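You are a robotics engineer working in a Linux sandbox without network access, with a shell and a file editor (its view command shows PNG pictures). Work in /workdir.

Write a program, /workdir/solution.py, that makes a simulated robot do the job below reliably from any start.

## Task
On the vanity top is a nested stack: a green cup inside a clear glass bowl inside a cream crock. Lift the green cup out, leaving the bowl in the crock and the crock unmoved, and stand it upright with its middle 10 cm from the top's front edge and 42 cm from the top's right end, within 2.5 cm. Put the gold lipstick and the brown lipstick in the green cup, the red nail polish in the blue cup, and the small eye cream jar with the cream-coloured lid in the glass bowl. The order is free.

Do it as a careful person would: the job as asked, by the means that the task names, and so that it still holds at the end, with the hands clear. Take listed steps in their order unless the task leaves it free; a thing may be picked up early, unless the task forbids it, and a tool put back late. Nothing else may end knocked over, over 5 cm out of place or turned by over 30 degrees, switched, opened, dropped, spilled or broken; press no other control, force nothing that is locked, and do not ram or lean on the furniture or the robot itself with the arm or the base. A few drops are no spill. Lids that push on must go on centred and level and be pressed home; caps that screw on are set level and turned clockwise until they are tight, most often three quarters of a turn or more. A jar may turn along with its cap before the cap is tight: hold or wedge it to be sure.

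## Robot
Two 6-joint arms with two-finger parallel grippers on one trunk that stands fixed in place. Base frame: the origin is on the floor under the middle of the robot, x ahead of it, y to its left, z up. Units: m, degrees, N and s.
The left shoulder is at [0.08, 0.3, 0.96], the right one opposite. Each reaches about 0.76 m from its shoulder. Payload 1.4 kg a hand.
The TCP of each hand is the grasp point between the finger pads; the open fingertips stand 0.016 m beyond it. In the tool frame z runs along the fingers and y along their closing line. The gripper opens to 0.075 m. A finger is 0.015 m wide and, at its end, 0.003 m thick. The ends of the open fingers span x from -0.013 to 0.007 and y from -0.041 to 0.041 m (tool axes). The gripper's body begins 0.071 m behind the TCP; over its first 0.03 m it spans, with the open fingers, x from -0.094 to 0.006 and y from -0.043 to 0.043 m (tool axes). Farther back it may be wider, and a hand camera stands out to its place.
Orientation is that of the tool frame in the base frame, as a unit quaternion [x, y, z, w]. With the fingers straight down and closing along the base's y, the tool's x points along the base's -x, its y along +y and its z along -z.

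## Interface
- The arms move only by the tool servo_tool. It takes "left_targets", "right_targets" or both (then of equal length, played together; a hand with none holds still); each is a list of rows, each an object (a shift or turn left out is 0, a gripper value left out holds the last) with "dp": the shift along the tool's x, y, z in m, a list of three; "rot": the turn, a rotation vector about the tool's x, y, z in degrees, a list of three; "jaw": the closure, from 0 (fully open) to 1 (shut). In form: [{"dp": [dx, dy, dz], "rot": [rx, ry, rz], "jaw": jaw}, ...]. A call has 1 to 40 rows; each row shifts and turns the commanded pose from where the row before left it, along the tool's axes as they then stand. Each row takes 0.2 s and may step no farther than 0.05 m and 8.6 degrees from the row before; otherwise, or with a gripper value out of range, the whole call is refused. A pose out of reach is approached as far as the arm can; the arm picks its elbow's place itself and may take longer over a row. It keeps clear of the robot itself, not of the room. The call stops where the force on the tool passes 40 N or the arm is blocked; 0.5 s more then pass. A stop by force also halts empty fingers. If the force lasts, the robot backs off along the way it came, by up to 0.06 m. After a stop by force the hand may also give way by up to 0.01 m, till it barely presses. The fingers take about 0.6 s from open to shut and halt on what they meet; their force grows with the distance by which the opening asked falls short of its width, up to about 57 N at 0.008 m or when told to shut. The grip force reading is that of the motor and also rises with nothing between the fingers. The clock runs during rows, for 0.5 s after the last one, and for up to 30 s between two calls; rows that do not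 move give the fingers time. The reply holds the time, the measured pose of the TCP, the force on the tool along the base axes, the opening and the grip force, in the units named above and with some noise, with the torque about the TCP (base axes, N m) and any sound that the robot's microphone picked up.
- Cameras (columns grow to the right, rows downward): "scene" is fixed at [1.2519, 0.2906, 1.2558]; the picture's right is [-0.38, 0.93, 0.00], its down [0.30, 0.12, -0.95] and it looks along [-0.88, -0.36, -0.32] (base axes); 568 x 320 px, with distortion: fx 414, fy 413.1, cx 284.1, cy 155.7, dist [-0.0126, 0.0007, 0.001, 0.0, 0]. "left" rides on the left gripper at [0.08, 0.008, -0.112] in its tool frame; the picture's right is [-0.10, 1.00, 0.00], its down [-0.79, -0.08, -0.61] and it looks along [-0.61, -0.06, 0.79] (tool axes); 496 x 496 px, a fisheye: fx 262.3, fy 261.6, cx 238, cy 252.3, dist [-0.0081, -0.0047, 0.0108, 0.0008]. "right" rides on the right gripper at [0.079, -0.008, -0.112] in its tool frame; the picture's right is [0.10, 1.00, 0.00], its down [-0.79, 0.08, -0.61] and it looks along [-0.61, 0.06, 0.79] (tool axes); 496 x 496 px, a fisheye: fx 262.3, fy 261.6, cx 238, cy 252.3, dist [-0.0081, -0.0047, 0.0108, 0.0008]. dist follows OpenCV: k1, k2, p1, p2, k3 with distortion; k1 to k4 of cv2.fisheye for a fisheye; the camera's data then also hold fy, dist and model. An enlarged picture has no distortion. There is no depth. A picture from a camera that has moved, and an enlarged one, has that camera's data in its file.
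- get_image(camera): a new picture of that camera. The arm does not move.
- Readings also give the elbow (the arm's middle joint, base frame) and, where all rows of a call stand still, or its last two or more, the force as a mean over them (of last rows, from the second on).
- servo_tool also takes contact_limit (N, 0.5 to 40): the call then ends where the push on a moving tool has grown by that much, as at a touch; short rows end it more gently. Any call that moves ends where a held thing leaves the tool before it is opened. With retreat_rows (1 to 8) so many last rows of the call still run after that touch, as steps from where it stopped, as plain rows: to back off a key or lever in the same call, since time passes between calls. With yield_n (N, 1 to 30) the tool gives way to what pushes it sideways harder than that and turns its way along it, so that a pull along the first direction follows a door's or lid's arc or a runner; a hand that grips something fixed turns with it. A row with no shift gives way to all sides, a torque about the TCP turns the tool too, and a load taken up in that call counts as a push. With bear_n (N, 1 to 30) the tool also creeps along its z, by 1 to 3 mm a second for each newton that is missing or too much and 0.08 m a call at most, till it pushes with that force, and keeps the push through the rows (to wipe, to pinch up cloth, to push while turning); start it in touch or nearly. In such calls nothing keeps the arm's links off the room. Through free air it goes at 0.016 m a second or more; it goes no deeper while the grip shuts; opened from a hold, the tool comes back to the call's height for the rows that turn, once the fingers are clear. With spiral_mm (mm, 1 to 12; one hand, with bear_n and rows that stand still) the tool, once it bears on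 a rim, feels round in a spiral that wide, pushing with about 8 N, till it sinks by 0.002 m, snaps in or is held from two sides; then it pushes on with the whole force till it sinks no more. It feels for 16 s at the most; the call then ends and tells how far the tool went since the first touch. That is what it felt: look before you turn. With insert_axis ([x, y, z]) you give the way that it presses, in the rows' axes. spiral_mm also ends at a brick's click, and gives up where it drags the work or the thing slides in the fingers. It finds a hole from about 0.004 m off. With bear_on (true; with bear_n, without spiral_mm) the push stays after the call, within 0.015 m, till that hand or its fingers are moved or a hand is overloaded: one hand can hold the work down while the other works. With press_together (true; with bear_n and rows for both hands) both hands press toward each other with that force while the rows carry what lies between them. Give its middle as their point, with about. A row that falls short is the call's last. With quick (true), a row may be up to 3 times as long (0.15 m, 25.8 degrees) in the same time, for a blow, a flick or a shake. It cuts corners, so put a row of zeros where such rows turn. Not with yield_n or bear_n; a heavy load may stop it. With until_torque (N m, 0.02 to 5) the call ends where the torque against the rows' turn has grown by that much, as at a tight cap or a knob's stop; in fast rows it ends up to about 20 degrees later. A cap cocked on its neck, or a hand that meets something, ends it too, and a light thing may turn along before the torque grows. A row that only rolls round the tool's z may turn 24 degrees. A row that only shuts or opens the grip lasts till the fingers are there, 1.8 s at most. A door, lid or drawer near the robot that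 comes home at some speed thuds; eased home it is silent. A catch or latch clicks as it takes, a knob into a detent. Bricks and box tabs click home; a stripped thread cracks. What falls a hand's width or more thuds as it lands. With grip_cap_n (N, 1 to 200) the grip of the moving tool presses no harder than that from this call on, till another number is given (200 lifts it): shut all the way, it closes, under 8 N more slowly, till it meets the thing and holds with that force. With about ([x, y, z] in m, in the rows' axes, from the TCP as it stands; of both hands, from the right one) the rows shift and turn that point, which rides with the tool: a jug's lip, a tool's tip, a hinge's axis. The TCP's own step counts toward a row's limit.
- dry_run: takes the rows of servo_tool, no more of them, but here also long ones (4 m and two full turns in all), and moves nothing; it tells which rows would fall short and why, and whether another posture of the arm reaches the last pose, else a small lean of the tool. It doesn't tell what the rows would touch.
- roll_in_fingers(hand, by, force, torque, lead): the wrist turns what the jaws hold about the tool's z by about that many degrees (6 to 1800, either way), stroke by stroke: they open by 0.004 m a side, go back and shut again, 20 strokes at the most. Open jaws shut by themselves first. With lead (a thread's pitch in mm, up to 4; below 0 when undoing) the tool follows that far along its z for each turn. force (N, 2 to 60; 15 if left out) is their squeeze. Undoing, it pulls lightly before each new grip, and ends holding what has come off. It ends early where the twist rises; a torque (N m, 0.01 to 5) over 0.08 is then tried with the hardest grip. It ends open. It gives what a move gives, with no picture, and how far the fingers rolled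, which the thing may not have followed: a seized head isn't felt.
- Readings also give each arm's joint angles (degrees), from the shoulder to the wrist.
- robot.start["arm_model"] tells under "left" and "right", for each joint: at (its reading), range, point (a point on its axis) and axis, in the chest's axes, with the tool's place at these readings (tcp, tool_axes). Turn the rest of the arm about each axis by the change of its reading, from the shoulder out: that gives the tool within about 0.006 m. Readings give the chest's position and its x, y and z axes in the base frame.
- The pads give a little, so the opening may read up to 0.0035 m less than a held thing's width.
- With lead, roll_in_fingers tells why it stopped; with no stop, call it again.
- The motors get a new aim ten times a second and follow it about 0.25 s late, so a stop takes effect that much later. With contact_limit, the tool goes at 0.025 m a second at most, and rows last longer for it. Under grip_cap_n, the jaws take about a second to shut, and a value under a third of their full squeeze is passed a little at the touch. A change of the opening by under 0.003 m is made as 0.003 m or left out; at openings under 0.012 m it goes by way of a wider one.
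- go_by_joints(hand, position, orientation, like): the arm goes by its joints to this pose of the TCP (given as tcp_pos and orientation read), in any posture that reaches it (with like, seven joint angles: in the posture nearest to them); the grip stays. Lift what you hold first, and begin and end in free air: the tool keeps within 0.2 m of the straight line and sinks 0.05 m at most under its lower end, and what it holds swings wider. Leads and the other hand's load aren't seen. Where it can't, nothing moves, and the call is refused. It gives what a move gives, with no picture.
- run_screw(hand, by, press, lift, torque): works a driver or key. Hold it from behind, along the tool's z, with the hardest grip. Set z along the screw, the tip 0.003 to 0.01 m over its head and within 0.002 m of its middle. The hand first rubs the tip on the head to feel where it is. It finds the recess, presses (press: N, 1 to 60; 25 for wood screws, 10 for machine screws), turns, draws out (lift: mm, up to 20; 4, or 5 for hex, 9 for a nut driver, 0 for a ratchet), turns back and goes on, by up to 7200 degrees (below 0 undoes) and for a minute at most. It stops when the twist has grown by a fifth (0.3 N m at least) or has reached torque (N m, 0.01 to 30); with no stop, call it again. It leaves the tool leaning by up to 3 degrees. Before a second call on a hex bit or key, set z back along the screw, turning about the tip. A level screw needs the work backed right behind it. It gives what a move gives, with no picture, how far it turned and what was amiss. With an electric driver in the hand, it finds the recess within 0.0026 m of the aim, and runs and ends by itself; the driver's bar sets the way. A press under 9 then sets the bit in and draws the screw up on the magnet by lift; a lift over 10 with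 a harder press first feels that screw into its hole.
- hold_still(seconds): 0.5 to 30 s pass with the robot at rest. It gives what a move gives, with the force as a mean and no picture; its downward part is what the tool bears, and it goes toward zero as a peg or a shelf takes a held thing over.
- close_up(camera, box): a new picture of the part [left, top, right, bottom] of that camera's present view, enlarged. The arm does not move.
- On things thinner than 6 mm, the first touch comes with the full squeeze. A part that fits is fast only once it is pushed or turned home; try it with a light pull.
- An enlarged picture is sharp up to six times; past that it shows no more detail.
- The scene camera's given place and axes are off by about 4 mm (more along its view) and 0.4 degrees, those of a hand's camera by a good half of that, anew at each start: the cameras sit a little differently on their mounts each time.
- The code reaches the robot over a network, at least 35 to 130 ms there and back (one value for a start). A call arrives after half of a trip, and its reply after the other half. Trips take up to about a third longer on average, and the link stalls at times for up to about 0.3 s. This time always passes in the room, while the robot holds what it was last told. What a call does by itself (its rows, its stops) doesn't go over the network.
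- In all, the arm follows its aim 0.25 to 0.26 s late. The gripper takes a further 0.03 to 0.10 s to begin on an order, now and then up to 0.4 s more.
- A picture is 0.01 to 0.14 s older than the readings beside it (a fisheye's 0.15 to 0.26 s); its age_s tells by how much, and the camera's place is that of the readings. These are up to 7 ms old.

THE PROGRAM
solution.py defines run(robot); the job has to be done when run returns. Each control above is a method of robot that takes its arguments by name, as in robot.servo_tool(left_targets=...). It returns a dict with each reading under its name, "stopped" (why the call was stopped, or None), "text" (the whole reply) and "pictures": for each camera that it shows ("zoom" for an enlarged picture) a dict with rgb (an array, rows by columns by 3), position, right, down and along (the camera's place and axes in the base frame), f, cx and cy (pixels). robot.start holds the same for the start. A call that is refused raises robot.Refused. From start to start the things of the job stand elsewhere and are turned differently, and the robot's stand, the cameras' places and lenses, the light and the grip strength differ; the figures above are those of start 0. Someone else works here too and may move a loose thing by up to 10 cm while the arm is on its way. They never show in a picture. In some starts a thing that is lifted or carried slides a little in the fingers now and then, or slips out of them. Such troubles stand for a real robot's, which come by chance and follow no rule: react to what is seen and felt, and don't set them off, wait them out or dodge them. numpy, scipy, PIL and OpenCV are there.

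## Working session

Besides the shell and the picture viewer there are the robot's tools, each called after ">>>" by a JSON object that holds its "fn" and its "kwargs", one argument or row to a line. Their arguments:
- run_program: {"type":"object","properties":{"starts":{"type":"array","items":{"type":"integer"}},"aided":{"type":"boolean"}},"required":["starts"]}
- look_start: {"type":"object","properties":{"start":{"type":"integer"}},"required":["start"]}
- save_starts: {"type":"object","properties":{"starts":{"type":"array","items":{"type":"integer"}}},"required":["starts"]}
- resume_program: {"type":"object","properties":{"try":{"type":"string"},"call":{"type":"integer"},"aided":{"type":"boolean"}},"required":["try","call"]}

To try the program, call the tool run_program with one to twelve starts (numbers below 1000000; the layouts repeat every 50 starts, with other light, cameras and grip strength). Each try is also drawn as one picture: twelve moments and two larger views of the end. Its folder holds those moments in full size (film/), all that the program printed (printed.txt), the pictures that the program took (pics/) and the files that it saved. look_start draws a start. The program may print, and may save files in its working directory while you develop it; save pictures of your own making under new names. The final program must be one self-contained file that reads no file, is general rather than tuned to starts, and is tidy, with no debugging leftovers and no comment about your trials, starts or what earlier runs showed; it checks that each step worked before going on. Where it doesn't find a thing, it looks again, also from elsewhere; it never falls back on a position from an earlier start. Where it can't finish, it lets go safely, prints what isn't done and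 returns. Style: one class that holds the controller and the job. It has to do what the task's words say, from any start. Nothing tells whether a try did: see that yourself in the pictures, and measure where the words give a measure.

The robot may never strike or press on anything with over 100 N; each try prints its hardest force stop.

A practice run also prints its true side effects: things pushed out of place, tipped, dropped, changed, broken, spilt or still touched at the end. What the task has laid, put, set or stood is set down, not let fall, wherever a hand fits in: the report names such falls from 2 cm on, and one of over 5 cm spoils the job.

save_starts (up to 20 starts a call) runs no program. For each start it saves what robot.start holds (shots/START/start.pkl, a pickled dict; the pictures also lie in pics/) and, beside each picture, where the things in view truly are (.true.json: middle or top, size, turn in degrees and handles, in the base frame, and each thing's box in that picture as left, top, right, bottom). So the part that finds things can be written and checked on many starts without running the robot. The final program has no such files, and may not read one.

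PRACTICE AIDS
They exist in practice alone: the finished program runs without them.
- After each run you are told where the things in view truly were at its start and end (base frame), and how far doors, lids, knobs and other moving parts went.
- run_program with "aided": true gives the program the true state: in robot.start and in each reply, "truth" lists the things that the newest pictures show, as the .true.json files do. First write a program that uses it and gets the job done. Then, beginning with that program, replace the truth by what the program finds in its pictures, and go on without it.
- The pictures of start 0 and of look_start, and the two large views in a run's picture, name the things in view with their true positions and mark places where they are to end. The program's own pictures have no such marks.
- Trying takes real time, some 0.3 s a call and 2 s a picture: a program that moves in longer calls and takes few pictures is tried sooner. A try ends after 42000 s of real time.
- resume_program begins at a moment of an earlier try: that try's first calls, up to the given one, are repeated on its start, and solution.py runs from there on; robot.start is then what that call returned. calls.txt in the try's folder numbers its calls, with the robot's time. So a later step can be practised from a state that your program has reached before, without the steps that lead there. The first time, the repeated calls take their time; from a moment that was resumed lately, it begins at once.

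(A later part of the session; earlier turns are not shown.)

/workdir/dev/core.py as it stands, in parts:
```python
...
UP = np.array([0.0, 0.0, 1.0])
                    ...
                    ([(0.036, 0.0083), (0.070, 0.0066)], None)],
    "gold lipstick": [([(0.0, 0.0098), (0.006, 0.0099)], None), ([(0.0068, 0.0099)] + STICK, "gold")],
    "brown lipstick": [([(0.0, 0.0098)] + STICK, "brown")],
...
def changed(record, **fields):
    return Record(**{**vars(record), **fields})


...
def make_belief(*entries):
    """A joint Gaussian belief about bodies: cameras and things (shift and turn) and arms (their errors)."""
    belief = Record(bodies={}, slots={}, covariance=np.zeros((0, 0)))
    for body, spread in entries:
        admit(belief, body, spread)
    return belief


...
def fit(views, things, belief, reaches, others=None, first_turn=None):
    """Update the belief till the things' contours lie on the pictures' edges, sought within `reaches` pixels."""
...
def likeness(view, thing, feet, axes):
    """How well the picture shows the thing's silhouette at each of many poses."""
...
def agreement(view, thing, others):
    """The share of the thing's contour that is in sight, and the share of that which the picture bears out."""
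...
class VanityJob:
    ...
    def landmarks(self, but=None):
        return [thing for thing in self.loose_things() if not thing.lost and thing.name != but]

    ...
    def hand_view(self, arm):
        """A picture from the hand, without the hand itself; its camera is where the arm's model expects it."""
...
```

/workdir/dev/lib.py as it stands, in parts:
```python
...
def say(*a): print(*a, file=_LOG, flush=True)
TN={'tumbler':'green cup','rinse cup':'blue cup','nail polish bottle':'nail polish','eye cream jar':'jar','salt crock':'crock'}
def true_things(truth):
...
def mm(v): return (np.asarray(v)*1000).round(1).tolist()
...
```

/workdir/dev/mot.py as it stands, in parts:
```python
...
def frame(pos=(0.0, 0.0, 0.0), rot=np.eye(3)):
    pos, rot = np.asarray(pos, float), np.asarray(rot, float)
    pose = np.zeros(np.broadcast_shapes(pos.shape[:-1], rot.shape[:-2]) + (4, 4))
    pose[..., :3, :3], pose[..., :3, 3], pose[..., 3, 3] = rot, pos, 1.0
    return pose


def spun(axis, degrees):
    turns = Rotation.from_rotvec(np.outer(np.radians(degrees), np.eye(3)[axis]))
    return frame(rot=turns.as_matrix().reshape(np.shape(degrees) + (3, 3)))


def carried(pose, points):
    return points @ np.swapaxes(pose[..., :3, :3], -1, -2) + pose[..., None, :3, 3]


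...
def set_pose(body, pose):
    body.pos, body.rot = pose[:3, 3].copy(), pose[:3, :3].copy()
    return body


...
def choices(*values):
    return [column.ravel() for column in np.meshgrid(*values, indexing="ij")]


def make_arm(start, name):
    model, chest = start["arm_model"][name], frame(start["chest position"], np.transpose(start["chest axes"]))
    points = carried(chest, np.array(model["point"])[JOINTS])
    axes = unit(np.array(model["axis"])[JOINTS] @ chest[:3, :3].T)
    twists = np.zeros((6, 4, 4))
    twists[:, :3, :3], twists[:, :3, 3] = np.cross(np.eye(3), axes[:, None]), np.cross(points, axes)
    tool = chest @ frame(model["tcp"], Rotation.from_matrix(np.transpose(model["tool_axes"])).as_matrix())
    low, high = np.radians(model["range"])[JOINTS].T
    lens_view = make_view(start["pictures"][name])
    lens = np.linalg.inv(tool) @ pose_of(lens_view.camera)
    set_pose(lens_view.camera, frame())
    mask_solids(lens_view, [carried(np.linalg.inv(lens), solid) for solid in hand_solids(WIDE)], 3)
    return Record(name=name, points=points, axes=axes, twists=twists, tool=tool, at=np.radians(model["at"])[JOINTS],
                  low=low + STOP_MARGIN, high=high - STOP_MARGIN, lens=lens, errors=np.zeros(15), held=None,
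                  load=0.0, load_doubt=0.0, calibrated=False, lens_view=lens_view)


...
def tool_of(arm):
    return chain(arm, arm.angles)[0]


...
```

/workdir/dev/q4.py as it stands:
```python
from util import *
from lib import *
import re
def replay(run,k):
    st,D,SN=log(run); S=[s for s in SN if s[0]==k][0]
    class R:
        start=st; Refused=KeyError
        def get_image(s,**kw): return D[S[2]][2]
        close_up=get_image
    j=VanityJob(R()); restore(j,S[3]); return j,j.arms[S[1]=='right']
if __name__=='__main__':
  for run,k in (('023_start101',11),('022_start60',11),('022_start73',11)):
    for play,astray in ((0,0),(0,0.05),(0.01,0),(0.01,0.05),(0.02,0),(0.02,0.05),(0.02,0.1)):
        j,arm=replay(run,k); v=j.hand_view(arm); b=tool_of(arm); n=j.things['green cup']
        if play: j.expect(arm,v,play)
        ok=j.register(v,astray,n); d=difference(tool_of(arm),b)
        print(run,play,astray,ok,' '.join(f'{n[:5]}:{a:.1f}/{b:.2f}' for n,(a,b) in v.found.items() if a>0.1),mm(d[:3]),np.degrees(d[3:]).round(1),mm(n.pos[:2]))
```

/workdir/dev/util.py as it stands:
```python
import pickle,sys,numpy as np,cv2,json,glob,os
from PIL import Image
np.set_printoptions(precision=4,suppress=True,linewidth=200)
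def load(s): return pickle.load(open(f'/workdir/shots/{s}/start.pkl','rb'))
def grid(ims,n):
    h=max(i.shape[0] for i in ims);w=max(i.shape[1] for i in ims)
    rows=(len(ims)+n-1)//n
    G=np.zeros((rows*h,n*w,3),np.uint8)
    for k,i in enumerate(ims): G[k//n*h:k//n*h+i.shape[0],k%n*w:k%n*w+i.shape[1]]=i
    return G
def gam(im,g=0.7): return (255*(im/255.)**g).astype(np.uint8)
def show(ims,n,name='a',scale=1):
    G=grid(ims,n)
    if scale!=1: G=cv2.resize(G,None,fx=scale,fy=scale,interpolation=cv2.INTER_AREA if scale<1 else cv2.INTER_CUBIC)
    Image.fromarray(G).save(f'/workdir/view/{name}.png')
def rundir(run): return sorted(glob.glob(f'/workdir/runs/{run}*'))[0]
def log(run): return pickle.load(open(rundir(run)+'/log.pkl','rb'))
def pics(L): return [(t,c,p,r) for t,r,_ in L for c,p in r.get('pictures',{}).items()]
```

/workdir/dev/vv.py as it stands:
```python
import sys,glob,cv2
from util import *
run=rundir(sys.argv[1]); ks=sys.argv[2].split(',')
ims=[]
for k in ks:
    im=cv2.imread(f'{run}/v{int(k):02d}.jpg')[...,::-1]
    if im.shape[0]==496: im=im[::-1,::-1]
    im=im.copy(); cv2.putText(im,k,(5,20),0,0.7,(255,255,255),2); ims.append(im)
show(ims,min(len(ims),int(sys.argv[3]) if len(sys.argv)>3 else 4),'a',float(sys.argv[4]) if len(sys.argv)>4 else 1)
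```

View /workdir/view/a.png

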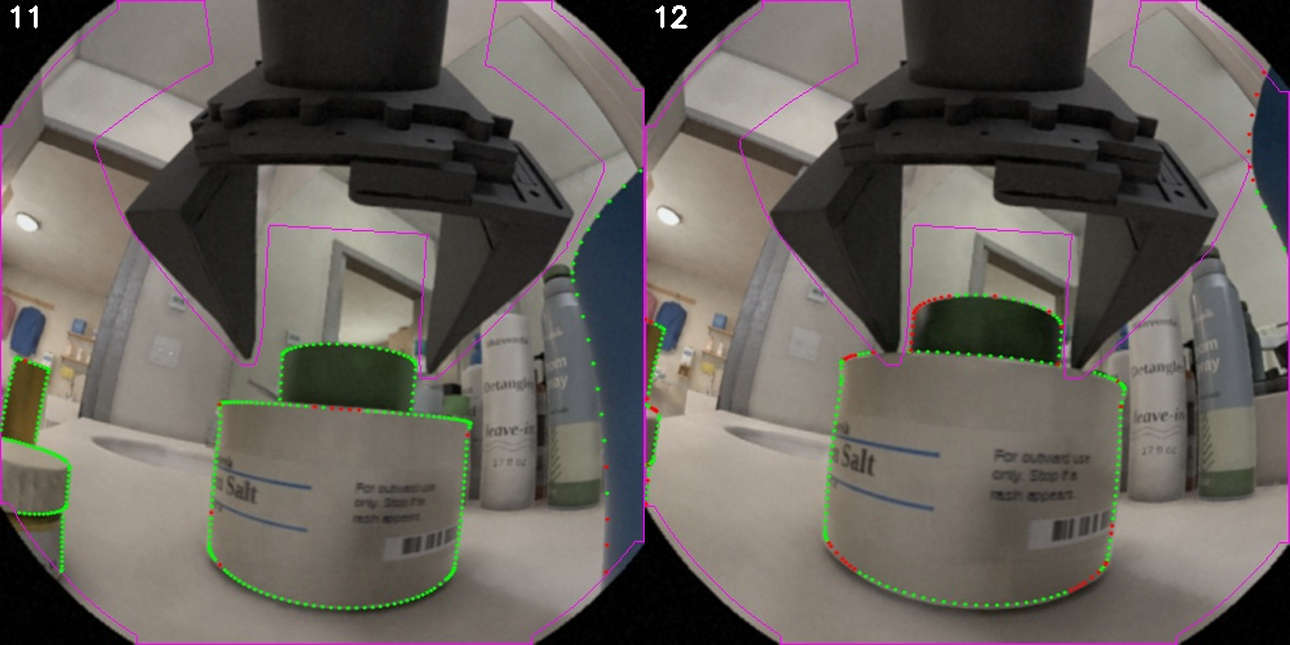

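```bash
cd /workdir/dev; cat > q10.py <<'E'
from q4 import *
for d in sorted(glob.glob('/workdir/runs/02[2-5]_*')):
    run=os.path.basename(d); st,D,SN=log(run)
    for i,(k,kw,r) in enumerate(D):
        if r.get('stopped') and 'left the tool' in r['stopped'] and 'row' in r['stopped']:
            h='left' if 'left_targets' in kw else 'right'
            j=max(j for j in range(i) if D[j][1].get('grip_cap_n') and h+'_targets' in D[j][1])
            z0=np.array(D[j][2][h+'_tcp_pos'])
            print(run,i+1,h,'calls since grip',i-j,'moved',mm(np.array(r[h+'_tcp_pos'])-z0),'w',D[j][2][h+'_width'],D[i-1][2][h+'_width'],r[h+'_width'],'F',D[j][2][h+'_grasp_force'],'dt',round(r['time']-D[j][2]['time'],1),r['stopped'][:18],len(kw[h+'_targets']))
E
python q10.py; grep -c "" /dev/null; for d in ../runs/02[2-5]_*; do grep -h "^   hold" $d/log.txt | awk -v d=$(basename $d) '{gsub(/[\[\],]/,""); printf "%s/%s ", $5,$NF} END {print d}' | cut -c1-260; done | tail -16
```

```text
0
59.5/0.0139 59.5/0.0139 59.5/0.0139 78.4/0.0689 78.6/0.0689 78.6/0.0689 59.9/0.0202 59.9/0.0202 59.9/0.0202 61.1/0.02 61.1/0.02 61.1/0.02 30.9/0.0373 31.2/0.0373 31.7/0.0373 023_start68
56.9/0.0152 54.7/0.0155 61.9/0.0155 61.9/0.0155 78.4/0.069 78.5/0.069 78.4/0.069 58.1/0.0203 58.0/0.0203 58.0/0.0203 60.3/0.0203 60.2/0.0203 60.2/0.0203 29.6/0.037 29.3/0.037 30.3/0.037 023_start73
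56.8/0.0152 56.8/0.0152 56.8/0.0152 71.3/0.0678 71.4/0.0678 71.4/0.0678 63.7/0.02 64.1/0.02 64.1/0.02 62.3/0.0202 62.3/0.0202 62.3/0.0202 31.1/0.0374 30.9/0.0374 30.9/0.0374 024_start105
57.0/0.0151 57.0/0.0151 57.0/0.0151 102.5/0.0682 102.5/0.0682 102.5/0.0682 60.4/0.0201 60.4/0.0201 60.4/0.0201 60.9/0.0202 60.8/0.0202 60.8/0.0202 60.8/0.0202 60.8/0.0202 60.9/0.0202 60.9/0.0202 60.9/0.0202 29.0/0.0372 28.7/0.0372 28.5/0.0372 024_start106
68.7/0.0125 68.8/0.0125 69.0/0.0125 56.6/0.015 56.6/0.015 56.6/0.015 89.6/0.0707 89.9/0.0703 89.9/0.0703 63.3/0.02 63.4/0.02 63.3/0.02 62.0/0.0203 62.2/0.0203 62.2/0.0203 30.5/0.0372 30.4/0.0372 29.0/0.0372 024_start107
57.6/0.0138 57.6/0.0138 57.6/0.0138 77.2/0.0705 77.3/0.0705 77.2/0.0705 59.4/0.0203 59.5/0.0203 59.3/0.0203 65.5/0.0203 65.9/0.0203 65.9/0.0203 29.6/0.0372 29.9/0.0372 30.0/0.0372 024_start110
57.2/0.0151 62.1/0.0151 60.3/0.0151 77.2/0.0694 77.2/0.0694 77.2/0.0694 59.7/0.0202 59.6/0.0202 59.6/0.0202 64.7/0.0202 64.9/0.0202 64.9/0.0202 31.4/0.0372 31.5/0.0372 31.4/0.0372 024_start113
54.9/0.0154 61.7/0.0154 61.7/0.0154 77.1/0.0688 77.3/0.0688 77.3/0.0688 59.2/0.0203 59.2/0.0203 59.2/0.0203 61.8/0.0202 61.9/0.0202 61.6/0.0202 31.1/0.0373 31.0/0.0373 30.9/0.0373 024_start123
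74.7/0.0149 74.7/0.0149 71.6/0.0149 57.1/0.0151 57.1/0.0151 57.1/0.0151 78.1/0.068 78.1/0.068 78.1/0.068 61.5/0.0202 61.4/0.0202 61.5/0.0202 62.8/0.0204 63.1/0.0204 63.1/0.0204 31.6/0.0373 31.9/0.0373 31.8/0.0373 025_start111
59.5/0.0149 59.5/0.0149 59.5/0.0149 78.7/0.0679 78.8/0.0679 78.7/0.0679 59.3/0.0201 59.3/0.0201 59.1/0.0201 60.8/0.0201 60.9/0.0201 60.9/0.0201 32.2/0.0372 32.1/0.0372 33.6/0.0372 025_start112
56.7/0.0153 56.7/0.0153 56.7/0.0153 77.4/0.0705 77.4/0.0705 77.4/0.0705 60.0/0.0201 60.0/0.0201 59.8/0.0201 62.2/0.0201 62.1/0.0201 61.7/0.0201 32.0/0.0372 31.9/0.0372 33.2/0.0372 025_start114
58.5/0.0148 64.4/0.0148 62.5/0.0148 79.2/0.0704 79.3/0.0704 79.3/0.0704 61.0/0.02 61.0/0.02 61.0/0.02 61.7/0.0204 61.9/0.0204 61.2/0.0204 31.1/0.0372 31.1/0.0372 31.3/0.0372 025_start115
57.9/0.0144 59.5/0.0144 59.5/0.0144 77.4/0.0694 77.5/0.0694 77.5/0.0694 62.2/0.0204 62.2/0.0204 62.2/0.0204 64.2/0.02 64.2/0.02 64.2/0.02 27.3/0.0372 27.6/0.0372 27.6/0.0372 025_start118
56.7/0.0151 56.7/0.0151 56.7/0.0151 78.8/0.0695 79.0/0.0695 78.9/0.0695 63.4/0.0204 63.4/0.0204 63.4/0.0204 63.2/0.0202 63.3/0.0202 63.3/0.0202 31.9/0.0374 31.9/0.0374 33.3/0.0374 025_start134
59.2/0.015 59.2/0.015 59.2/0.015 78.4/0.0693 78.4/0.0693 78.4/0.0693 61.7/0.0203 61.6/0.0203 61.6/0.0203 62.1/0.0203 62.2/0.0203 62.2/0.0203 32.4/0.0371 32.6/0.0371 32.3/0.0371 025_start151
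58.4/0.014 58.4/0.014 58.4/0.014 77.6/0.069 77.6/0.069 77.6/0.069 70.3/0.0667 70.5/0.0667 70.4/0.0667 60.3/0.0203 60.3/0.0203 60.3/0.0203 62.2/0.0203 62.2/0.0203 62.2/0.0203 30.4/0.0371 30.8/0.0371 30.8/0.0371 025_start160Traceback (most recent call last):
  File "/workdir/dev/q10.py", line 9, in <module>
    print(run,i+1,h,'calls since grip',i-j,'moved',mm(np.array(r[h+'_tcp_pos'])-z0),'w',D[j][2][h+'_width'],D[i-1][2][h+'_width'],r[h+'_width'],'F',D[j][2][h+'_grasp_force'],'dt',round(r['time']-D[j][2]['time'],1),r['stopped'][:18],len(kw[h+'_targets']))
                                                                                                            ~~~~~~~~~^^^^^^^^^^^^
KeyError: 'left_width'
```

```bash
cd /workdir/dev; python - <<'E'
from q4 import *
for d in sorted(glob.glob('/workdir/runs/02[2-5]_*')):
    run=os.path.basename(d); st,D,SN=log(run)
    for i,(k,kw,r) in enumerate(D):
        if r.get('stopped') and 'left the tool' in r['stopped'] and 'row' in r['stopped']:
            h='left' if 'left_targets' in kw else 'right'
            j=max(j for j in range(i) if D[j][1].get('grip_cap_n') and h+'_targets' in D[j][1])
            z0=np.array(D[j][2][h+'_tcp_pos'])
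            print(run,i+1,h,'calls since grip',i-j,'moved',mm(np.array(r[h+'_tcp_pos'])-z0),'w',D[j][2][h+'_width'],D[i-1][2].get(h+'_width'),r[h+'_width'],'F',D[j][2][h+'_grasp_force'],'dt',round(r['time']-D[j][2]['time'],1),r['stopped'][:18],len(kw[h+'_targets']))
E
grep -v "^  drive\|^ settle\|^  jaws" ../runs/025_start111/log.txt | sed -n '/PLAN nail/,/PLAN green/p' | cut -c1-200
```

```text
022_start60 108 left calls since grip 4 moved [2.5, -0.8, 119.6] w 0.02 None 0.0 F 20.7 dt 7.0 stopped in row 4 ( 22
022_start60 175 left calls since grip 2 moved [0.7, -2.3, 20.7] w 0.0203 0.0203 0.0 F 20.6 dt 4.9 stopped in row 7 ( 7
022_start68 27 right calls since grip 4 moved [4.0, -0.7, 102.8] w 0.0142 None 0.0 F 21.8 dt 5.6 stopped in row 4 ( 16
022_start73 46 left calls since grip 2 moved [3.3, -0.6, 108.6] w 0.0688 0.0685 0.041 F 21.5 dt 5.9 stopped in row 12  12
023_start101 56 left calls since grip 2 moved [-1.7, -1.8, 94.8] w 0.0706 0.0705 0.0393 F 21.6 dt 5.0 stopped in row 8 ( 12
023_start60 26 right calls since grip 4 moved [0.6, -1.5, 95.0] w 0.0135 None 0.0 F 22.8 dt 6.0 stopped in row 3 ( 17
023_start73 26 right calls since grip 4 moved [-0.2, 0.9, 113.8] w 0.0152 None 0.0 F 22.0 dt 5.2 stopped in row 4 ( 13
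025_start118 51 left calls since grip 2 moved [-1.3, 3.3, 73.6] w 0.0692 0.069 0.0288 F 21.9 dt 5.5 stopped in row 6 ( 12
025_start118 69 left calls since grip 2 moved [-1.2, 1.4, 63.3] w 0.0686 0.0686 0.0548 F 21.3 dt 4.0 stopped in row 6 ( 12
PLAN nail polish right 0.6 [18.     0.058 -0.     0.     0.   ] 6.0 [0.   0.   0.   0.01 0.  ] 13.7 s
look 5 call 17 right  ok crock:0.2/0.72 blue :1.0/0.70 nail :0.7/0.76 gold :0.3/1.00 brown:0.9/0.98 jar:0.4/0.90 ('nail polish', [382.2, -125.0]) jump [1.8, -0.4, -0.2]
look 6 call 19 right  ok crock:0.1/0.41 blue :1.0/0.61 nail :0.8/0.80 gold :0.2/1.00 brown:0.9/0.94 jar:0.4/0.89 ('nail polish', [382.7, -124.9]) jump [0.5, 0.2, -0.2]
look 7 call 24 right  ok crock:0.3/0.56 blue :1.0/0.64 brown:0.2/0.66 jar:0.3/0.87  jump [0.6, -0.0, -1.1]
   hold 0.8004148818135344 pad [0.3, 74.7] pitch 3.6 y -0.0 centre [393.7, -118.4, 885.1] w 0.0149
   truth [('nail poli', [0.387, -0.121, 0.901], 1)]
 way 0.6 [ 0.     0.     0.    -0.003  0.   ]
look 8 call 26 right  ok crock:0.2/0.69 blue :0.6/0.92 brown:0.2/0.35 jar:0.3/0.89  jump [-1.0, -0.2, 1.9]
   hold None pad [0.3, 74.7] pitch 3.6 y -0.0 centre [383.3, -123.4, 911.3] w 0.0149
   truth [('nail poli', [0.381, -0.124, 0.929], 14)]
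 way 0.6 [ 0.     0.     0.    -0.003  0.   ]
look 9 call 28 right  ok crock:0.2/0.49 blue :1.0/0.63 brown:0.2/0.14 jar:0.2/0.80  jump [1.4, 0.7, -0.6]
   hold 0.8403001252577876 pad [1.1, 71.6] pitch 1.9 y 1.1 centre [386.0, -121.9, 895.6] w 0.0149
   truth [('nail poli', [0.381, -0.125, 0.911], 14)]
look 10 call 36 right  ok crock:0.8/0.72 green:0.6/0.95 blue :0.7/0.93 nail :0.7/0.17 gold :0.7/0.96 brown:0.5/0.92 jar:0.5/0.99  jump [-0.8, 2.7, -0.2]
   truth [('nail poli', [0.374, -0.129, 0.878], 0)]
DOUBT ['nail polish']
account 1 [('nail polish', [365.6, -131.7, 860.0], 0, None, [0.72, 0.92])] missing [] 0.4 s
MAP {'crock': [633.2, -105.9], 'green': [633.2, -105.2], 'blue ': [464.6, -209.3], 'nail ': [365.6, -131.7], 'gold ': [564.4, 55.3], 'brown': [439.6, -66.8], 'jar': [519.9, -16.2]} goal [660.3, 110.7]
PLAN nail polish right 0.7 [18.     0.058  0.     0.     0.   ] 6.0 [0.   0.   0.   0.01 0.  ] 6.6 s
look 11 call 39 right  ok blue :0.9/0.74 nail :0.7/0.77 gold :0.2/1.00 brown:1.0/0.97 jar:0.4/0.87 ('nail polish', [365.9, -132.5]) jump [0.2, -0.3, -0.5]
look 12 call 41 right  ok blue :0.9/0.69 nail :0.8/0.75 gold :0.1/1.00 brown:0.9/0.92 jar:0.3/0.81 ('nail polish', [365.8, -132.4]) jump [0.4, -0.1, 0.2]
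look 13 call 46 right  ok crock:0.2/0.68 blue :1.0/0.72 brown:0.2/1.00 jar:0.3/0.87  jump [0.3, 0.2, -0.8]
   hold None pad [1.1, 57.1] pitch 17.9 y -0.1 centre [365.8, -133.0, 901.9] w 0.0151
   truth [('nail poli', [0.373, -0.13, 0.902], 1)]
 way 6.6 [0.   0.   0.   0.01 0.  ]
look 14 call 48 right  ok crock:0.5/0.74 blue :0.5/0.90 gold :0.7/1.00 brown:1.0/1.00 jar:0.5/0.96 ('blue cup', [465.3, -209.7]) jump [-2.3, -0.2, 0.6]
   hold None pad [1.1, 57.1] pitch 17.9 y -0.1 centre [459.3, -209.4, 992.3] w 0.0151
   truth [('nail poli', [0.465, -0.204, 0.991], 1)]
 way 6.7 [0.   0.   0.   0.01 0.  ]
look 15 call 51 right  ok crock:0.5/0.65 blue :0.4/0.92 gold :0.6/1.00 brown:1.0/1.00 jar:0.8/0.95 ('blue cup', [465.2, -210.2]) jump [-0.1, -0.3, -0.3]
   hold None pad [1.1, 57.1] pitch 17.9 y -0.1 centre [465.0, -210.0, 939.4] w 0.0151
   truth [('nail poli', [0.471, -0.204, 0.939], 1)]
look 16 call 58 right  ok crock:0.8/0.80 green:0.6/0.89 blue :1.0/1.00 gold :0.7/0.89 brown:0.5/0.90 jar:0.5/0.92  jump [1.6, -1.6, -1.1]
   truth [('nail poli', [0.476, -0.211, 0.882], 0)]
  within nail polish [-1.1, -1.0, 4.0] [13.2, -13.5, 67.4]
MAP {'crock': [633.5, -105.6], 'green': [634.2, -106.0], 'blue ': [464.4, -210.0], 'nail ': [464.4, -211.1], 'gold ': [565.2, 56.4], 'brown': [439.8, -66.9], 'jar': [520.0, -16.1]} goal [660.4, 110.8]
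PLAN green cup right 5.0 [74.     0.077  0.     0.     0.   ] 4.1 [15.     0.     0.    -0.003  0.   ] 2.2 s
```

```bash
cd /workdir/dev; cat > q11.py <<'E'
from q4 import *
import sys
def hyps(j,arm,view):
    tool, grasp, others = tool_of(arm), arm.grasp, j.landmarks()
    pad = carried(tool, grasp.pad[None])[0]
    start = tool @ grasp.seat
    slide, pivot = choices(np.arange(-0.02, 0.0101, 0.002), np.arange(-36, 37, 3))
    slid = frame(pad) @ frame(rot=tool[:3, :3]) @ spun(1, pivot) @ frame(rot=tool[:3, :3].T) @ frame(-pad) @ start @ frame(slide[:, None] * UP)
    out=[]
    lk=likeness(view, arm.held, slid[:, :3, 3], slid[:, :3, 2])
    for pose in (start, slid[lk.argmax()]):
        thing = set_pose(changed(arm.held), pose)
        modes = np.kron(np.eye(2), tool[:3, :3])
        modes[:3, 3:] = np.cross(tool[:3, :3].T, thing.pos - pad).T
        spread = modes @ np.diag([0.002, 0.0007, 0.002, 0.015, 0.05, 0.015]) ** 2 @ modes.T
        fit([view], [thing], make_belief((thing, spread)), [12, 8, 5, 3, 3], others + [thing])
        out.append((thing,*agreement(view, thing, others),float(likeness(view,thing,thing.pos[None],thing.rot[None,:,2])[0])))
    return out
if __name__=='__main__':
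  ims=[]
  for d in sorted(glob.glob('/workdir/runs/02[2-5]_*')):
    run=os.path.basename(d); st,D,SN=log(run)
    if not st.get('truth'): continue
    first=True
    for k,name,n,S in SN:
        if name=='scene': continue
        a=S['arms'][name=='right']
        if not a.held or a.held.name!=sys.argv[1]: first=True; continue
        j,arm=replay(run,k)
        for b in (arm.held,): 
            if isinstance(b.trace,str): b.trace=trace_solid
        v=j.hand_view(arm); H=hyps(j,arm,v)
        tn={'nail polish':'nail polish bottle'}[sys.argv[1]]
        T=[t for t in D[n][2]['truth'] if t['name']==tn]
        if not T: continue
        T=T[0]
        print(run,k,'w',arm.opening,'tilt',T['tilt'],' | '.join(f"dz {1000*((t.pos+0.018*t.rot[:,2])[2]-T['centre'][2]):5.1f} tilt {np.degrees(np.arccos(t.rot[2,2])):3.0f} s {s:.2f} b {b:.2f} l {l:.2f}" for t,s,b,l in H),'*'*first)
        first=False
E
sed -i 's/^FLEX = np.array(.*/FLEX = np.array([0.0, 0.026, 0.016, 0.0, -0.012, 0.0])/' mot.py; python q11.py "nail polish" 2>&1 | tail -90; python vv.py 025_start111 7,8,9,13 2 1
```

```text
023_start100 7 w 0.0151 tilt 1 dz   2.2 tilt   2 s 0.51 b 0.93 l 0.75 | dz -12.5 tilt   8 s 0.59 b 0.68 l 0.90 *
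023_start100 8 w 0.0151 tilt 13 dz   3.7 tilt  15 s 0.49 b 0.65 l 0.61 | dz   5.5 tilt  20 s 0.47 b 0.64 l 0.71 
023_start100 9 w 0.0151 tilt 7 dz   3.1 tilt  10 s 0.42 b 0.53 l 0.30 | dz  -0.3 tilt  22 s 0.24 b 0.69 l 0.40 
023_start101 7 w 0.0152 tilt 0 dz   0.3 tilt   1 s 0.50 b 0.82 l 0.75 | dz -12.5 tilt  16 s 0.33 b 0.74 l 0.55 *
023_start101 8 w 0.0152 tilt 13 dz   1.5 tilt  14 s 0.50 b 0.59 l 0.45 | dz  -0.5 tilt  26 s 0.29 b 0.95 l 0.59 
023_start101 9 w 0.0152 tilt 1 dz  -5.2 tilt  15 s 0.28 b 0.84 l 0.29 | dz  -3.7 tilt  21 s 0.24 b 0.86 l 0.45 
023_start102 7 w 0.0151 tilt 1 dz   0.7 tilt   1 s 0.51 b 0.89 l 0.75 | dz -12.7 tilt  15 s 0.33 b 0.78 l 0.58 *
023_start102 8 w 0.0151 tilt 1 dz   2.8 tilt   3 s 0.53 b 0.54 l 0.72 | dz  -0.3 tilt  11 s 0.30 b 0.84 l 0.74 
023_start102 9 w 0.0151 tilt 3 dz  -0.8 tilt  16 s 0.27 b 0.84 l 0.45 | dz   0.0 tilt  20 s 0.27 b 0.76 l 0.49 
023_start103 7 w 0.0152 tilt 2 dz  -0.4 tilt   2 s 0.53 b 0.86 l 0.75 | dz  -9.4 tilt  14 s 0.30 b 0.86 l 0.58 *
023_start103 8 w 0.0152 tilt 10 dz   1.1 tilt  18 s 0.50 b 0.64 l 0.67 | dz -10.6 tilt  29 s 0.33 b 0.61 l 0.56 
023_start103 9 w 0.0152 tilt 3 dz  -2.6 tilt   8 s 0.37 b 0.65 l 0.16 | dz -10.3 tilt  20 s 0.32 b 0.59 l 0.22 
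023_start104 7 w 0.0152 tilt 1 dz   1.2 tilt   1 s 0.53 b 0.81 l 0.75 | dz  -9.9 tilt  14 s 0.31 b 0.67 l 0.59 *
023_start104 8 w 0.0152 tilt 1 dz  -0.6 tilt   0 s 0.51 b 0.59 l 0.60 | dz   0.0 tilt   6 s 0.51 b 0.61 l 0.68 
023_start104 9 w 0.0152 tilt 0 dz   2.8 tilt   3 s 0.50 b 0.47 l 0.26 | dz  -4.7 tilt  19 s 0.23 b 0.65 l 0.39 
023_start60 7 w 0.0135 tilt 2 dz   3.0 tilt   4 s 0.68 b 0.95 l 0.69 | dz   0.2 tilt   2 s 0.71 b 0.86 l 0.86 *
023_start60 11 w 0.0143 tilt 88 dz   0.9 tilt  90 s 0.35 b 1.00 l 0.69 | dz   1.1 tilt  89 s 0.36 b 1.00 l 0.69 *
023_start60 12 w 0.0143 tilt 87 dz  -0.2 tilt  91 s 0.35 b 1.00 l 0.62 | dz   3.3 tilt  93 s 0.40 b 0.49 l 0.62 
023_start60 13 w 0.0143 tilt 87 dz  -1.1 tilt  91 s 0.39 b 1.00 l 0.62 | dz   3.6 tilt  94 s 0.43 b 0.42 l 0.61 
023_start60 42 w 0.0255 tilt 88 dz  -1.6 tilt  91 s 0.67 b 0.91 l 0.56 | dz -10.2 tilt  79 s 0.55 b 0.84 l 0.62 *
023_start60 43 w 0.0252 tilt 173 dz -31.8 tilt   7 s 0.67 b 0.95 l 0.54 | dz -31.8 tilt  10 s 0.65 b 0.98 l 0.56 
023_start60 44 w 0.0252 tilt 173 dz -31.0 tilt   8 s 0.58 b 0.80 l 0.44 | dz -33.2 tilt  13 s 0.57 b 0.84 l 0.42 
023_start68 7 w 0.0139 tilt 1 dz   3.5 tilt   4 s 0.68 b 0.79 l 0.73 | dz  -0.8 tilt   2 s 0.69 b 0.79 l 0.96 *
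023_start68 8 w 0.0139 tilt 5 dz   3.0 tilt   2 s 0.68 b 0.77 l 0.76 | dz  -0.6 tilt   8 s 0.69 b 0.68 l 0.97 
023_start68 9 w 0.0139 tilt 2 dz   1.8 tilt   1 s 0.54 b 0.61 l 0.24 | dz  -7.1 tilt  29 s 0.36 b 0.47 l 0.31 
023_start73 7 w 0.0152 tilt 1 dz   0.6 tilt   2 s 0.51 b 0.86 l 0.75 | dz -12.3 tilt  16 s 0.31 b 0.65 l 0.60 *
023_start73 11 w 0.0155 tilt 0 dz   1.4 tilt   2 s 0.51 b 0.86 l 0.75 | dz -13.4 tilt  17 s 0.31 b 0.61 l 0.59 *
023_start73 12 w 0.0155 tilt 13 dz   1.3 tilt  11 s 0.51 b 0.54 l 0.43 | dz  -1.7 tilt  26 s 0.29 b 0.86 l 0.56 
023_start73 13 w 0.0155 tilt 1 dz  -4.7 tilt  13 s 0.31 b 0.54 l 0.37 | dz  -7.1 tilt  24 s 0.28 b 0.46 l 0.40 
024_start105 7 w 0.0152 tilt 1 dz  -1.2 tilt   2 s 0.51 b 0.74 l 0.75 | dz -13.4 tilt  16 s 0.34 b 0.80 l 0.54 *
024_start105 8 w 0.0152 tilt 1 dz   1.2 tilt   4 s 0.53 b 0.49 l 0.70 | dz   3.2 tilt   7 s 0.50 b 0.57 l 0.73 
024_start105 9 w 0.0152 tilt 1 dz   2.4 tilt   2 s 0.53 b 0.36 l 0.21 | dz  -7.2 tilt  22 s 0.27 b 0.65 l 0.43 
024_start106 7 w 0.0151 tilt 3 dz   0.8 tilt   0 s 0.53 b 0.77 l 0.75 | dz  -9.3 tilt  11 s 0.32 b 0.77 l 0.61 *
024_start106 8 w 0.0151 tilt 3 dz  -2.2 tilt   2 s 0.53 b 0.60 l 0.60 | dz -15.5 tilt  16 s 0.36 b 0.73 l 0.58 
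024_start106 9 w 0.0151 tilt 3 dz  -0.5 tilt   2 s 0.49 b 0.43 l 0.25 | dz  -3.0 tilt  22 s 0.23 b 0.48 l 0.45 
024_start107 7 w 0.0125 tilt 5 dz   4.4 tilt   3 s 0.53 b 0.76 l 0.72 | dz  -2.2 tilt   1 s 0.60 b 0.92 l 0.74 *
024_start107 8 w 0.0125 tilt 4 dz  -2.9 tilt   0 s 0.60 b 0.88 l 0.68 | dz  -1.7 tilt   1 s 0.60 b 0.90 l 0.68 
024_start107 9 w 0.0125 tilt 4 dz  -4.0 tilt   0 s 0.60 b 0.94 l 0.73 | dz  -4.4 tilt   0 s 0.60 b 0.95 l 0.74 
024_start107 13 w 0.015 tilt 1 dz   1.9 tilt   2 s 0.54 b 0.92 l 0.75 | dz -12.0 tilt  16 s 0.33 b 0.59 l 0.53 *
024_start107 14 w 0.015 tilt 13 dz   4.0 tilt  16 s 0.49 b 0.68 l 0.68 | dz   2.0 tilt  25 s 0.51 b 0.65 l 0.73 
024_start107 15 w 0.015 tilt 7 dz   3.2 tilt  10 s 0.42 b 0.61 l 0.26 | dz  -1.3 tilt  24 s 0.26 b 0.65 l 0.42 
024_start110 7 w 0.0138 tilt 1 dz   3.0 tilt   3 s 0.67 b 0.84 l 0.72 | dz  -4.4 tilt   7 s 0.57 b 0.82 l 1.00 *
024_start110 8 w 0.0138 tilt 8 dz   3.3 tilt   5 s 0.66 b 0.77 l 0.66 | dz   0.0 tilt  16 s 0.54 b 0.70 l 0.82 
024_start110 9 w 0.0138 tilt 2 dz   2.2 tilt   1 s 0.53 b 0.59 l 0.24 | dz  -6.8 tilt  28 s 0.60 b 0.38 l 0.32 
024_start113 7 w 0.0151 tilt 1 dz   1.2 tilt   1 s 0.51 b 0.83 l 0.75 | dz -13.0 tilt  18 s 0.36 b 0.65 l 0.55 *
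024_start113 8 w 0.0151 tilt 13 dz   1.1 tilt  12 s 0.53 b 0.61 l 0.45 | dz  -1.0 tilt  24 s 0.29 b 0.90 l 0.60 
024_start113 9 w 0.0151 tilt 2 dz  -0.6 tilt  17 s 0.27 b 0.86 l 0.41 | dz  -0.8 tilt  20 s 0.28 b 0.83 l 0.46 
024_start123 7 w 0.0154 tilt 1 dz   0.9 tilt   2 s 0.50 b 0.92 l 0.75 | dz -11.8 tilt  13 s 0.33 b 0.60 l 0.69 *
024_start123 8 w 0.0154 tilt 13 dz   1.8 tilt  12 s 0.53 b 0.56 l 0.44 | dz  -0.7 tilt  26 s 0.28 b 0.87 l 0.59 
024_start123 9 w 0.0154 tilt 1 dz  -1.9 tilt  15 s 0.29 b 0.73 l 0.38 | dz  -2.1 tilt  20 s 0.19 b 0.72 l 0.43 
025_start111 7 w 0.0149 tilt 1 dz  -0.8 tilt   2 s 0.53 b 0.76 l 0.75 | dz -14.8 tilt  14 s 0.34 b 0.80 l 0.58 *
025_start111 8 w 0.0149 tilt 14 dz -16.3 tilt   3 s 0.31 b 0.79 l 0.49 | dz -25.8 tilt   2 s 0.37 b 0.54 l 0.72 
025_start111 9 w 0.0149 tilt 14 dz -14.9 tilt   2 s 0.29 b 0.84 l 0.50 | dz -26.9 tilt   1 s 0.37 b 0.60 l 0.81 
025_start111 13 w 0.0151 tilt 1 dz  -1.0 tilt   2 s 0.51 b 0.78 l 0.75 | dz -14.7 tilt  14 s 0.34 b 0.69 l 0.56 *
025_start111 14 w 0.0151 tilt 1 dz  -0.2 tilt   4 s 0.53 b 0.58 l 0.69 | dz -16.0 tilt  12 s 0.35 b 0.53 l 0.76 
025_start111 15 w 0.0151 tilt 1 dz   0.8 tilt   1 s 0.47 b 0.48 l 0.19 | dz -13.0 tilt  14 s 0.34 b 0.57 l 0.32 
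025_start112 7 w 0.0149 tilt 1 dz  -0.5 tilt   1 s 0.53 b 0.82 l 0.75 | dz -13.4 tilt  15 s 0.34 b 0.78 l 0.57 *
025_start112 8 w 0.0149 tilt 0 dz  -2.6 tilt   2 s 0.51 b 0.74 l 0.60 | dz  -7.2 tilt   8 s 0.53 b 0.70 l 0.73 
025_start112 9 w 0.0149 tilt 0 dz  -0.7 tilt   2 s 0.53 b 0.47 l 0.27 | dz  -6.6 tilt  16 s 0.29 b 0.58 l 0.45 
025_start114 7 w 0.0153 tilt 1 dz  -0.5 tilt   2 s 0.50 b 0.84 l 0.75 | dz -13.3 tilt  16 s 0.31 b 0.69 l 0.57 *
025_start114 8 w 0.0153 tilt 1 dz   0.7 tilt   1 s 0.51 b 0.67 l 0.62 | dz -15.0 tilt  18 s 0.32 b 0.51 l 0.54 
025_start114 9 w 0.0153 tilt 7 dz  -0.7 tilt   9 s 0.31 b 0.69 l 0.26 | dz  -5.2 tilt  22 s 0.22 b 0.75 l 0.44 
025_start115 7 w 0.0148 tilt 1 dz  -1.1 tilt   2 s 0.51 b 0.86 l 0.75 | dz -14.7 tilt  14 s 0.34 b 0.76 l 0.53 *
025_start115 8 w 0.0148 tilt 13 dz  -0.1 tilt  15 s 0.53 b 0.64 l 0.59 | dz  -4.0 tilt  24 s 0.32 b 0.84 l 0.62 
025_start115 9 w 0.0148 tilt 2 dz  -4.7 tilt  15 s 0.29 b 0.81 l 0.46 | dz  -2.0 tilt  19 s 0.30 b 0.78 l 0.48 
025_start118 7 w 0.0144 tilt 1 dz   0.8 tilt   3 s 0.66 b 0.94 l 0.75 | dz  -4.2 tilt   5 s 0.55 b 0.90 l 0.95 *
025_start118 8 w 0.0144 tilt 7 dz   0.3 tilt  10 s 0.53 b 0.81 l 0.75 | dz  -3.9 tilt  19 s 0.59 b 0.67 l 0.87 
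025_start118 9 w 0.0144 tilt 3 dz  -1.6 tilt   1 s 0.39 b 0.60 l 0.25 | dz  -6.4 tilt  30 s 0.30 b 0.28 l 0.28 
025_start134 7 w 0.0151 tilt 1 dz  -0.4 tilt   2 s 0.50 b 0.91 l 0.75 | dz -15.7 tilt  19 s 0.36 b 0.63 l 0.56 *
025_start134 8 w 0.0151 tilt 13 dz   0.2 tilt  15 s 0.51 b 0.62 l 0.60 | dz   1.3 tilt  19 s 0.50 b 0.58 l 0.73 
025_start134 9 w 0.0151 tilt 7 dz  -0.1 tilt  10 s 0.42 b 0.54 l 0.30 | dz  -7.1 tilt  20 s 0.32 b 0.76 l 0.35 
025_start151 7 w 0.015 tilt 1 dz  -0.4 tilt   2 s 0.50 b 0.83 l 0.75 | dz -13.1 tilt  14 s 0.33 b 0.65 l 0.58 *
025_start151 8 w 0.015 tilt 12 dz  -1.4 tilt  11 s 0.51 b 0.59 l 0.49 | dz  -0.0 tilt  17 s 0.54 b 0.59 l 0.64 
025_start151 9 w 0.015 tilt 7 dz  -1.1 tilt  10 s 0.47 b 0.62 l 0.29 | dz   3.4 tilt  19 s 0.47 b 0.42 l 0.42 
025_start160 7 w 0.014 tilt 3 dz   0.9 tilt   1 s 0.69 b 0.78 l 0.81 | dz  -1.7 tilt   2 s 0.68 b 0.76 l 0.89 *
025_start160 8 w 0.014 tilt 6 dz   1.5 tilt   2 s 0.66 b 0.74 l 0.71 | dz  -2.7 tilt  11 s 0.67 b 0.71 l 0.90 
025_start160 9 w 0.014 tilt 4 dz   0.7 tilt   0 s 0.53 b 0.63 l 0.25 | dz -10.7 tilt  34 s 0.32 b 0.66 l 0.30 
```

View /workdir/view/a.png

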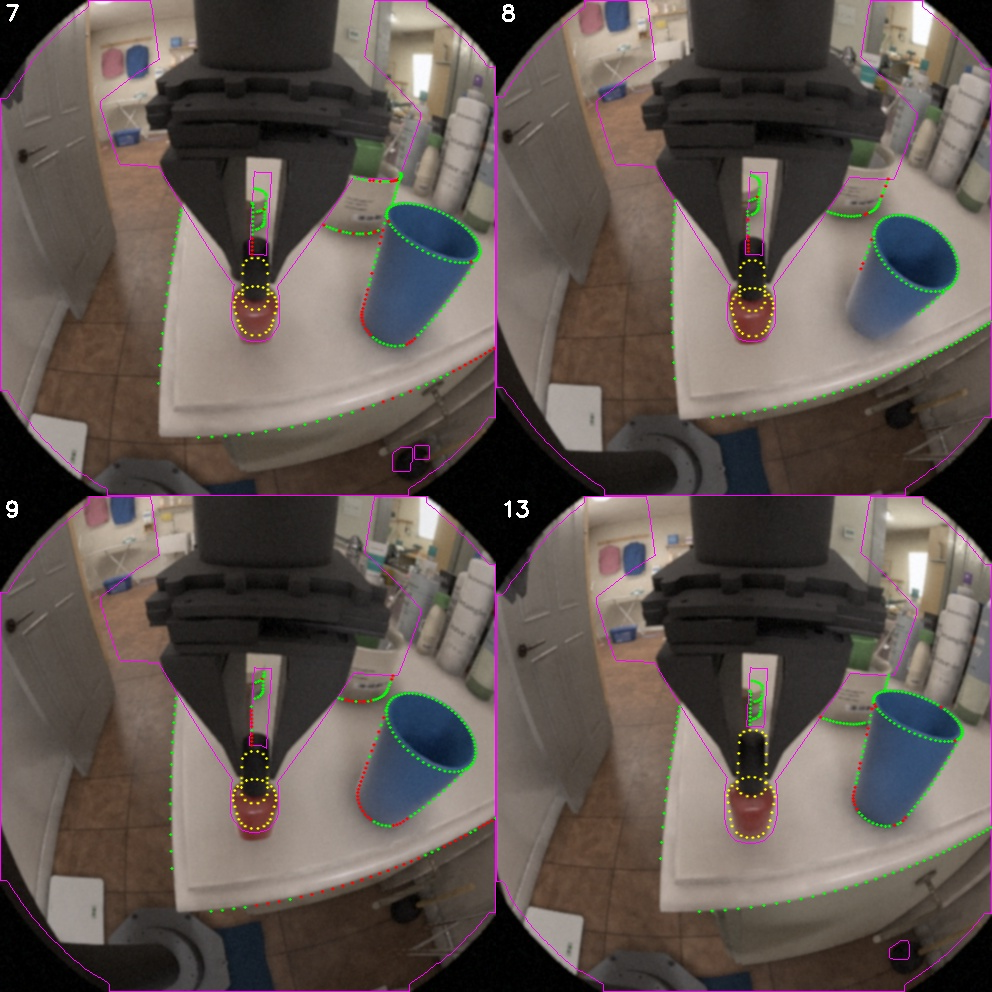

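```bash
cd /workdir/dev; cat > q12.py <<'E'
from q11 import *
for d in sorted(glob.glob('/workdir/runs/02[2-5]_*')):
    run=os.path.basename(d); st,D,SN=log(run)
    for k,name,n,S in SN:
        if name=='scene': continue
        a=S['arms'][name=='right']
        if not a.held: continue
        j,arm=replay(run,k)
        if isinstance(arm.held.trace,str): arm.held.trace=trace_solid
        if 'pictures' not in D[n][2]: continue
        v=j.hand_view(arm); H=hyps(j,arm,v); start=tool_of(arm)@arm.grasp.seat
        (t0,s0,b0,_),(t1,s1,b1,_)=H
        old=None
        if s0>.25 and b0>.8: old=0
        if s1>.25 and b1>(b0+.1 if old==0 else .8): old=1
        c=int(s1*b1>s0*b0+0.05); new=c if H[c][1]>.25 and H[c][2]>.8 else None
        def mv(t): return f"{np.linalg.norm(t.pos-start[:3,3])*1000:4.1f}mm {np.degrees(np.arccos(min(1,t.rot[:,2]@start[:3,2]))):3.0f}d"
        if old==1 or new==1 or old!=new:
            T=[t for t in D[n][2].get('truth') or [] if t['name'] in('tumbler','lipstick','nail polish bottle','eye cream jar')]
            T=min(T,key=lambda t:np.linalg.norm(np.array(t['centre'])-t0.pos-t0.rot[:,2]*0.03)) if T else None
            hh={'nail polish':.018,'jar':.018,'green cup':.048}.get(arm.held.name,.033)
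            print(run,k,arm.held.name[:5],'old',old,'new',new,' | '.join(f"{mv(t)} s {s:.2f} b {b:.2f}"+(f" dz {1000*((t.pos+hh*t.rot[:,2])[2]-T['centre'][2]):5.1f} dt {np.degrees(np.arccos(t.rot[2,2]))-T['tilt']:3.0f}" if T else '') for t,s,b,l in H))
E
python q12.py 2>&1 | tail -70
```

```text
022_start60 29 brown old 1 new 1  2.7mm   1d s 0.70 b 0.75 | 15.4mm   2d s 0.84 b 1.00
022_start60 33 brown old 1 new 1  1.9mm   0d s 0.22 b 0.88 |  6.9mm  15d s 0.55 b 0.92
022_start68 29 brown old 1 new 1  2.4mm   1d s 0.67 b 0.79 | 19.2mm  12d s 0.81 b 0.85
022_start68 44 nail  old 1 new 0  4.9mm   1d s 0.53 b 0.83 | 10.8mm  11d s 0.34 b 0.95
022_start79 8 nail  old 1 new None  6.3mm   4d s 0.53 b 0.71 | 15.6mm  13d s 0.33 b 0.86
022_start79 21 gold  old 1 new 1  0.5mm   0d s 0.36 b 0.70 | 24.4mm  23d s 0.46 b 0.83
022_start82 27 brown old 0 new None  0.4mm   0d s 0.44 b 0.80 | 32.2mm  33d s 0.72 b 0.60
023_start101 8 nail  old 1 new None  3.0mm   1d s 0.50 b 0.59 dz   1.5 dt   1 | 10.8mm  13d s 0.29 b 0.95 dz  -0.5 dt  13
023_start102 8 nail  old 1 new None  4.5mm   3d s 0.53 b 0.54 dz   2.8 dt   2 | 10.3mm  12d s 0.30 b 0.84 dz  -0.3 dt  10
023_start102 33 jar old 0 new 1  0.9mm   0d s 0.51 b 0.92 dz   0.6 dt   0 | 22.5mm  36d s 0.66 b 0.82 dz  -5.5 dt  36
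023_start68 32 jar old 0 new None  0.3mm   1d s 0.53 b 0.99 dz  -2.6 dt   1 | 21.0mm  12d s 0.95 b 0.62 dz -22.4 dt -11
023_start73 12 nail  old 1 new None  1.0mm   1d s 0.51 b 0.54 dz   1.3 dt  -2 | 14.4mm  15d s 0.29 b 0.86 dz  -1.7 dt  13
024_start106 14 green old 1 new 1 12.1mm   6d s 0.70 b 0.52 dz  23.9 dt   7 | 23.2mm   1d s 0.83 b 0.96 dz   2.8 dt   2
024_start107 7 nail  old 1 new 1  6.5mm   3d s 0.53 b 0.76 dz   4.4 dt  -2 | 12.0mm   1d s 0.60 b 0.92 dz  -2.2 dt  -4
024_start107 20 green old 1 new 1 12.7mm   7d s 0.71 b 0.49 dz  10.7 dt   5 | 14.2mm   5d s 0.76 b 0.93 dz   0.8 dt   3
024_start110 41 jar old 0 new None  0.7mm   1d s 0.52 b 0.99 dz  -2.2 dt  -1 | 21.0mm  12d s 0.93 b 0.72 dz -21.9 dt -12
024_start113 8 nail  old 1 new None  0.7mm   1d s 0.53 b 0.61 dz   1.1 dt  -1 | 10.5mm  12d s 0.29 b 0.90 dz  -1.0 dt  11
024_start123 8 nail  old 1 new None  1.6mm   1d s 0.53 b 0.56 dz   1.8 dt  -1 | 13.7mm  14d s 0.28 b 0.87 dz  -0.7 dt  13
025_start111 7 nail  old 1 new None  1.8mm   1d s 0.53 b 0.76 dz  -0.8 dt   1 | 23.7mm  14d s 0.34 b 0.80 dz -14.8 dt  13
025_start114 21 gold  old 0 new 1  1.9mm   1d s 0.35 b 0.91 dz   1.7 dt  -0 | 17.4mm  20d s 0.42 b 0.90 dz   2.1 dt  18
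025_start115 8 nail  old 1 new None  4.0mm   3d s 0.53 b 0.64 dz  -0.1 dt   2 | 11.9mm  13d s 0.32 b 0.84 dz  -4.0 dt  11
025_start115 27 gold  old 0 new 1  2.2mm   1d s 0.36 b 0.84 dz   1.6 dt  -1 | 31.7mm  32d s 0.44 b 0.82 dz   3.8 dt  30
025_start151 33 jar old 0 new 1  0.5mm   0d s 0.34 b 1.00 dz  -0.5 dt  -1 | 21.3mm  11d s 0.48 b 0.92 dz -21.3 dt  -3
```

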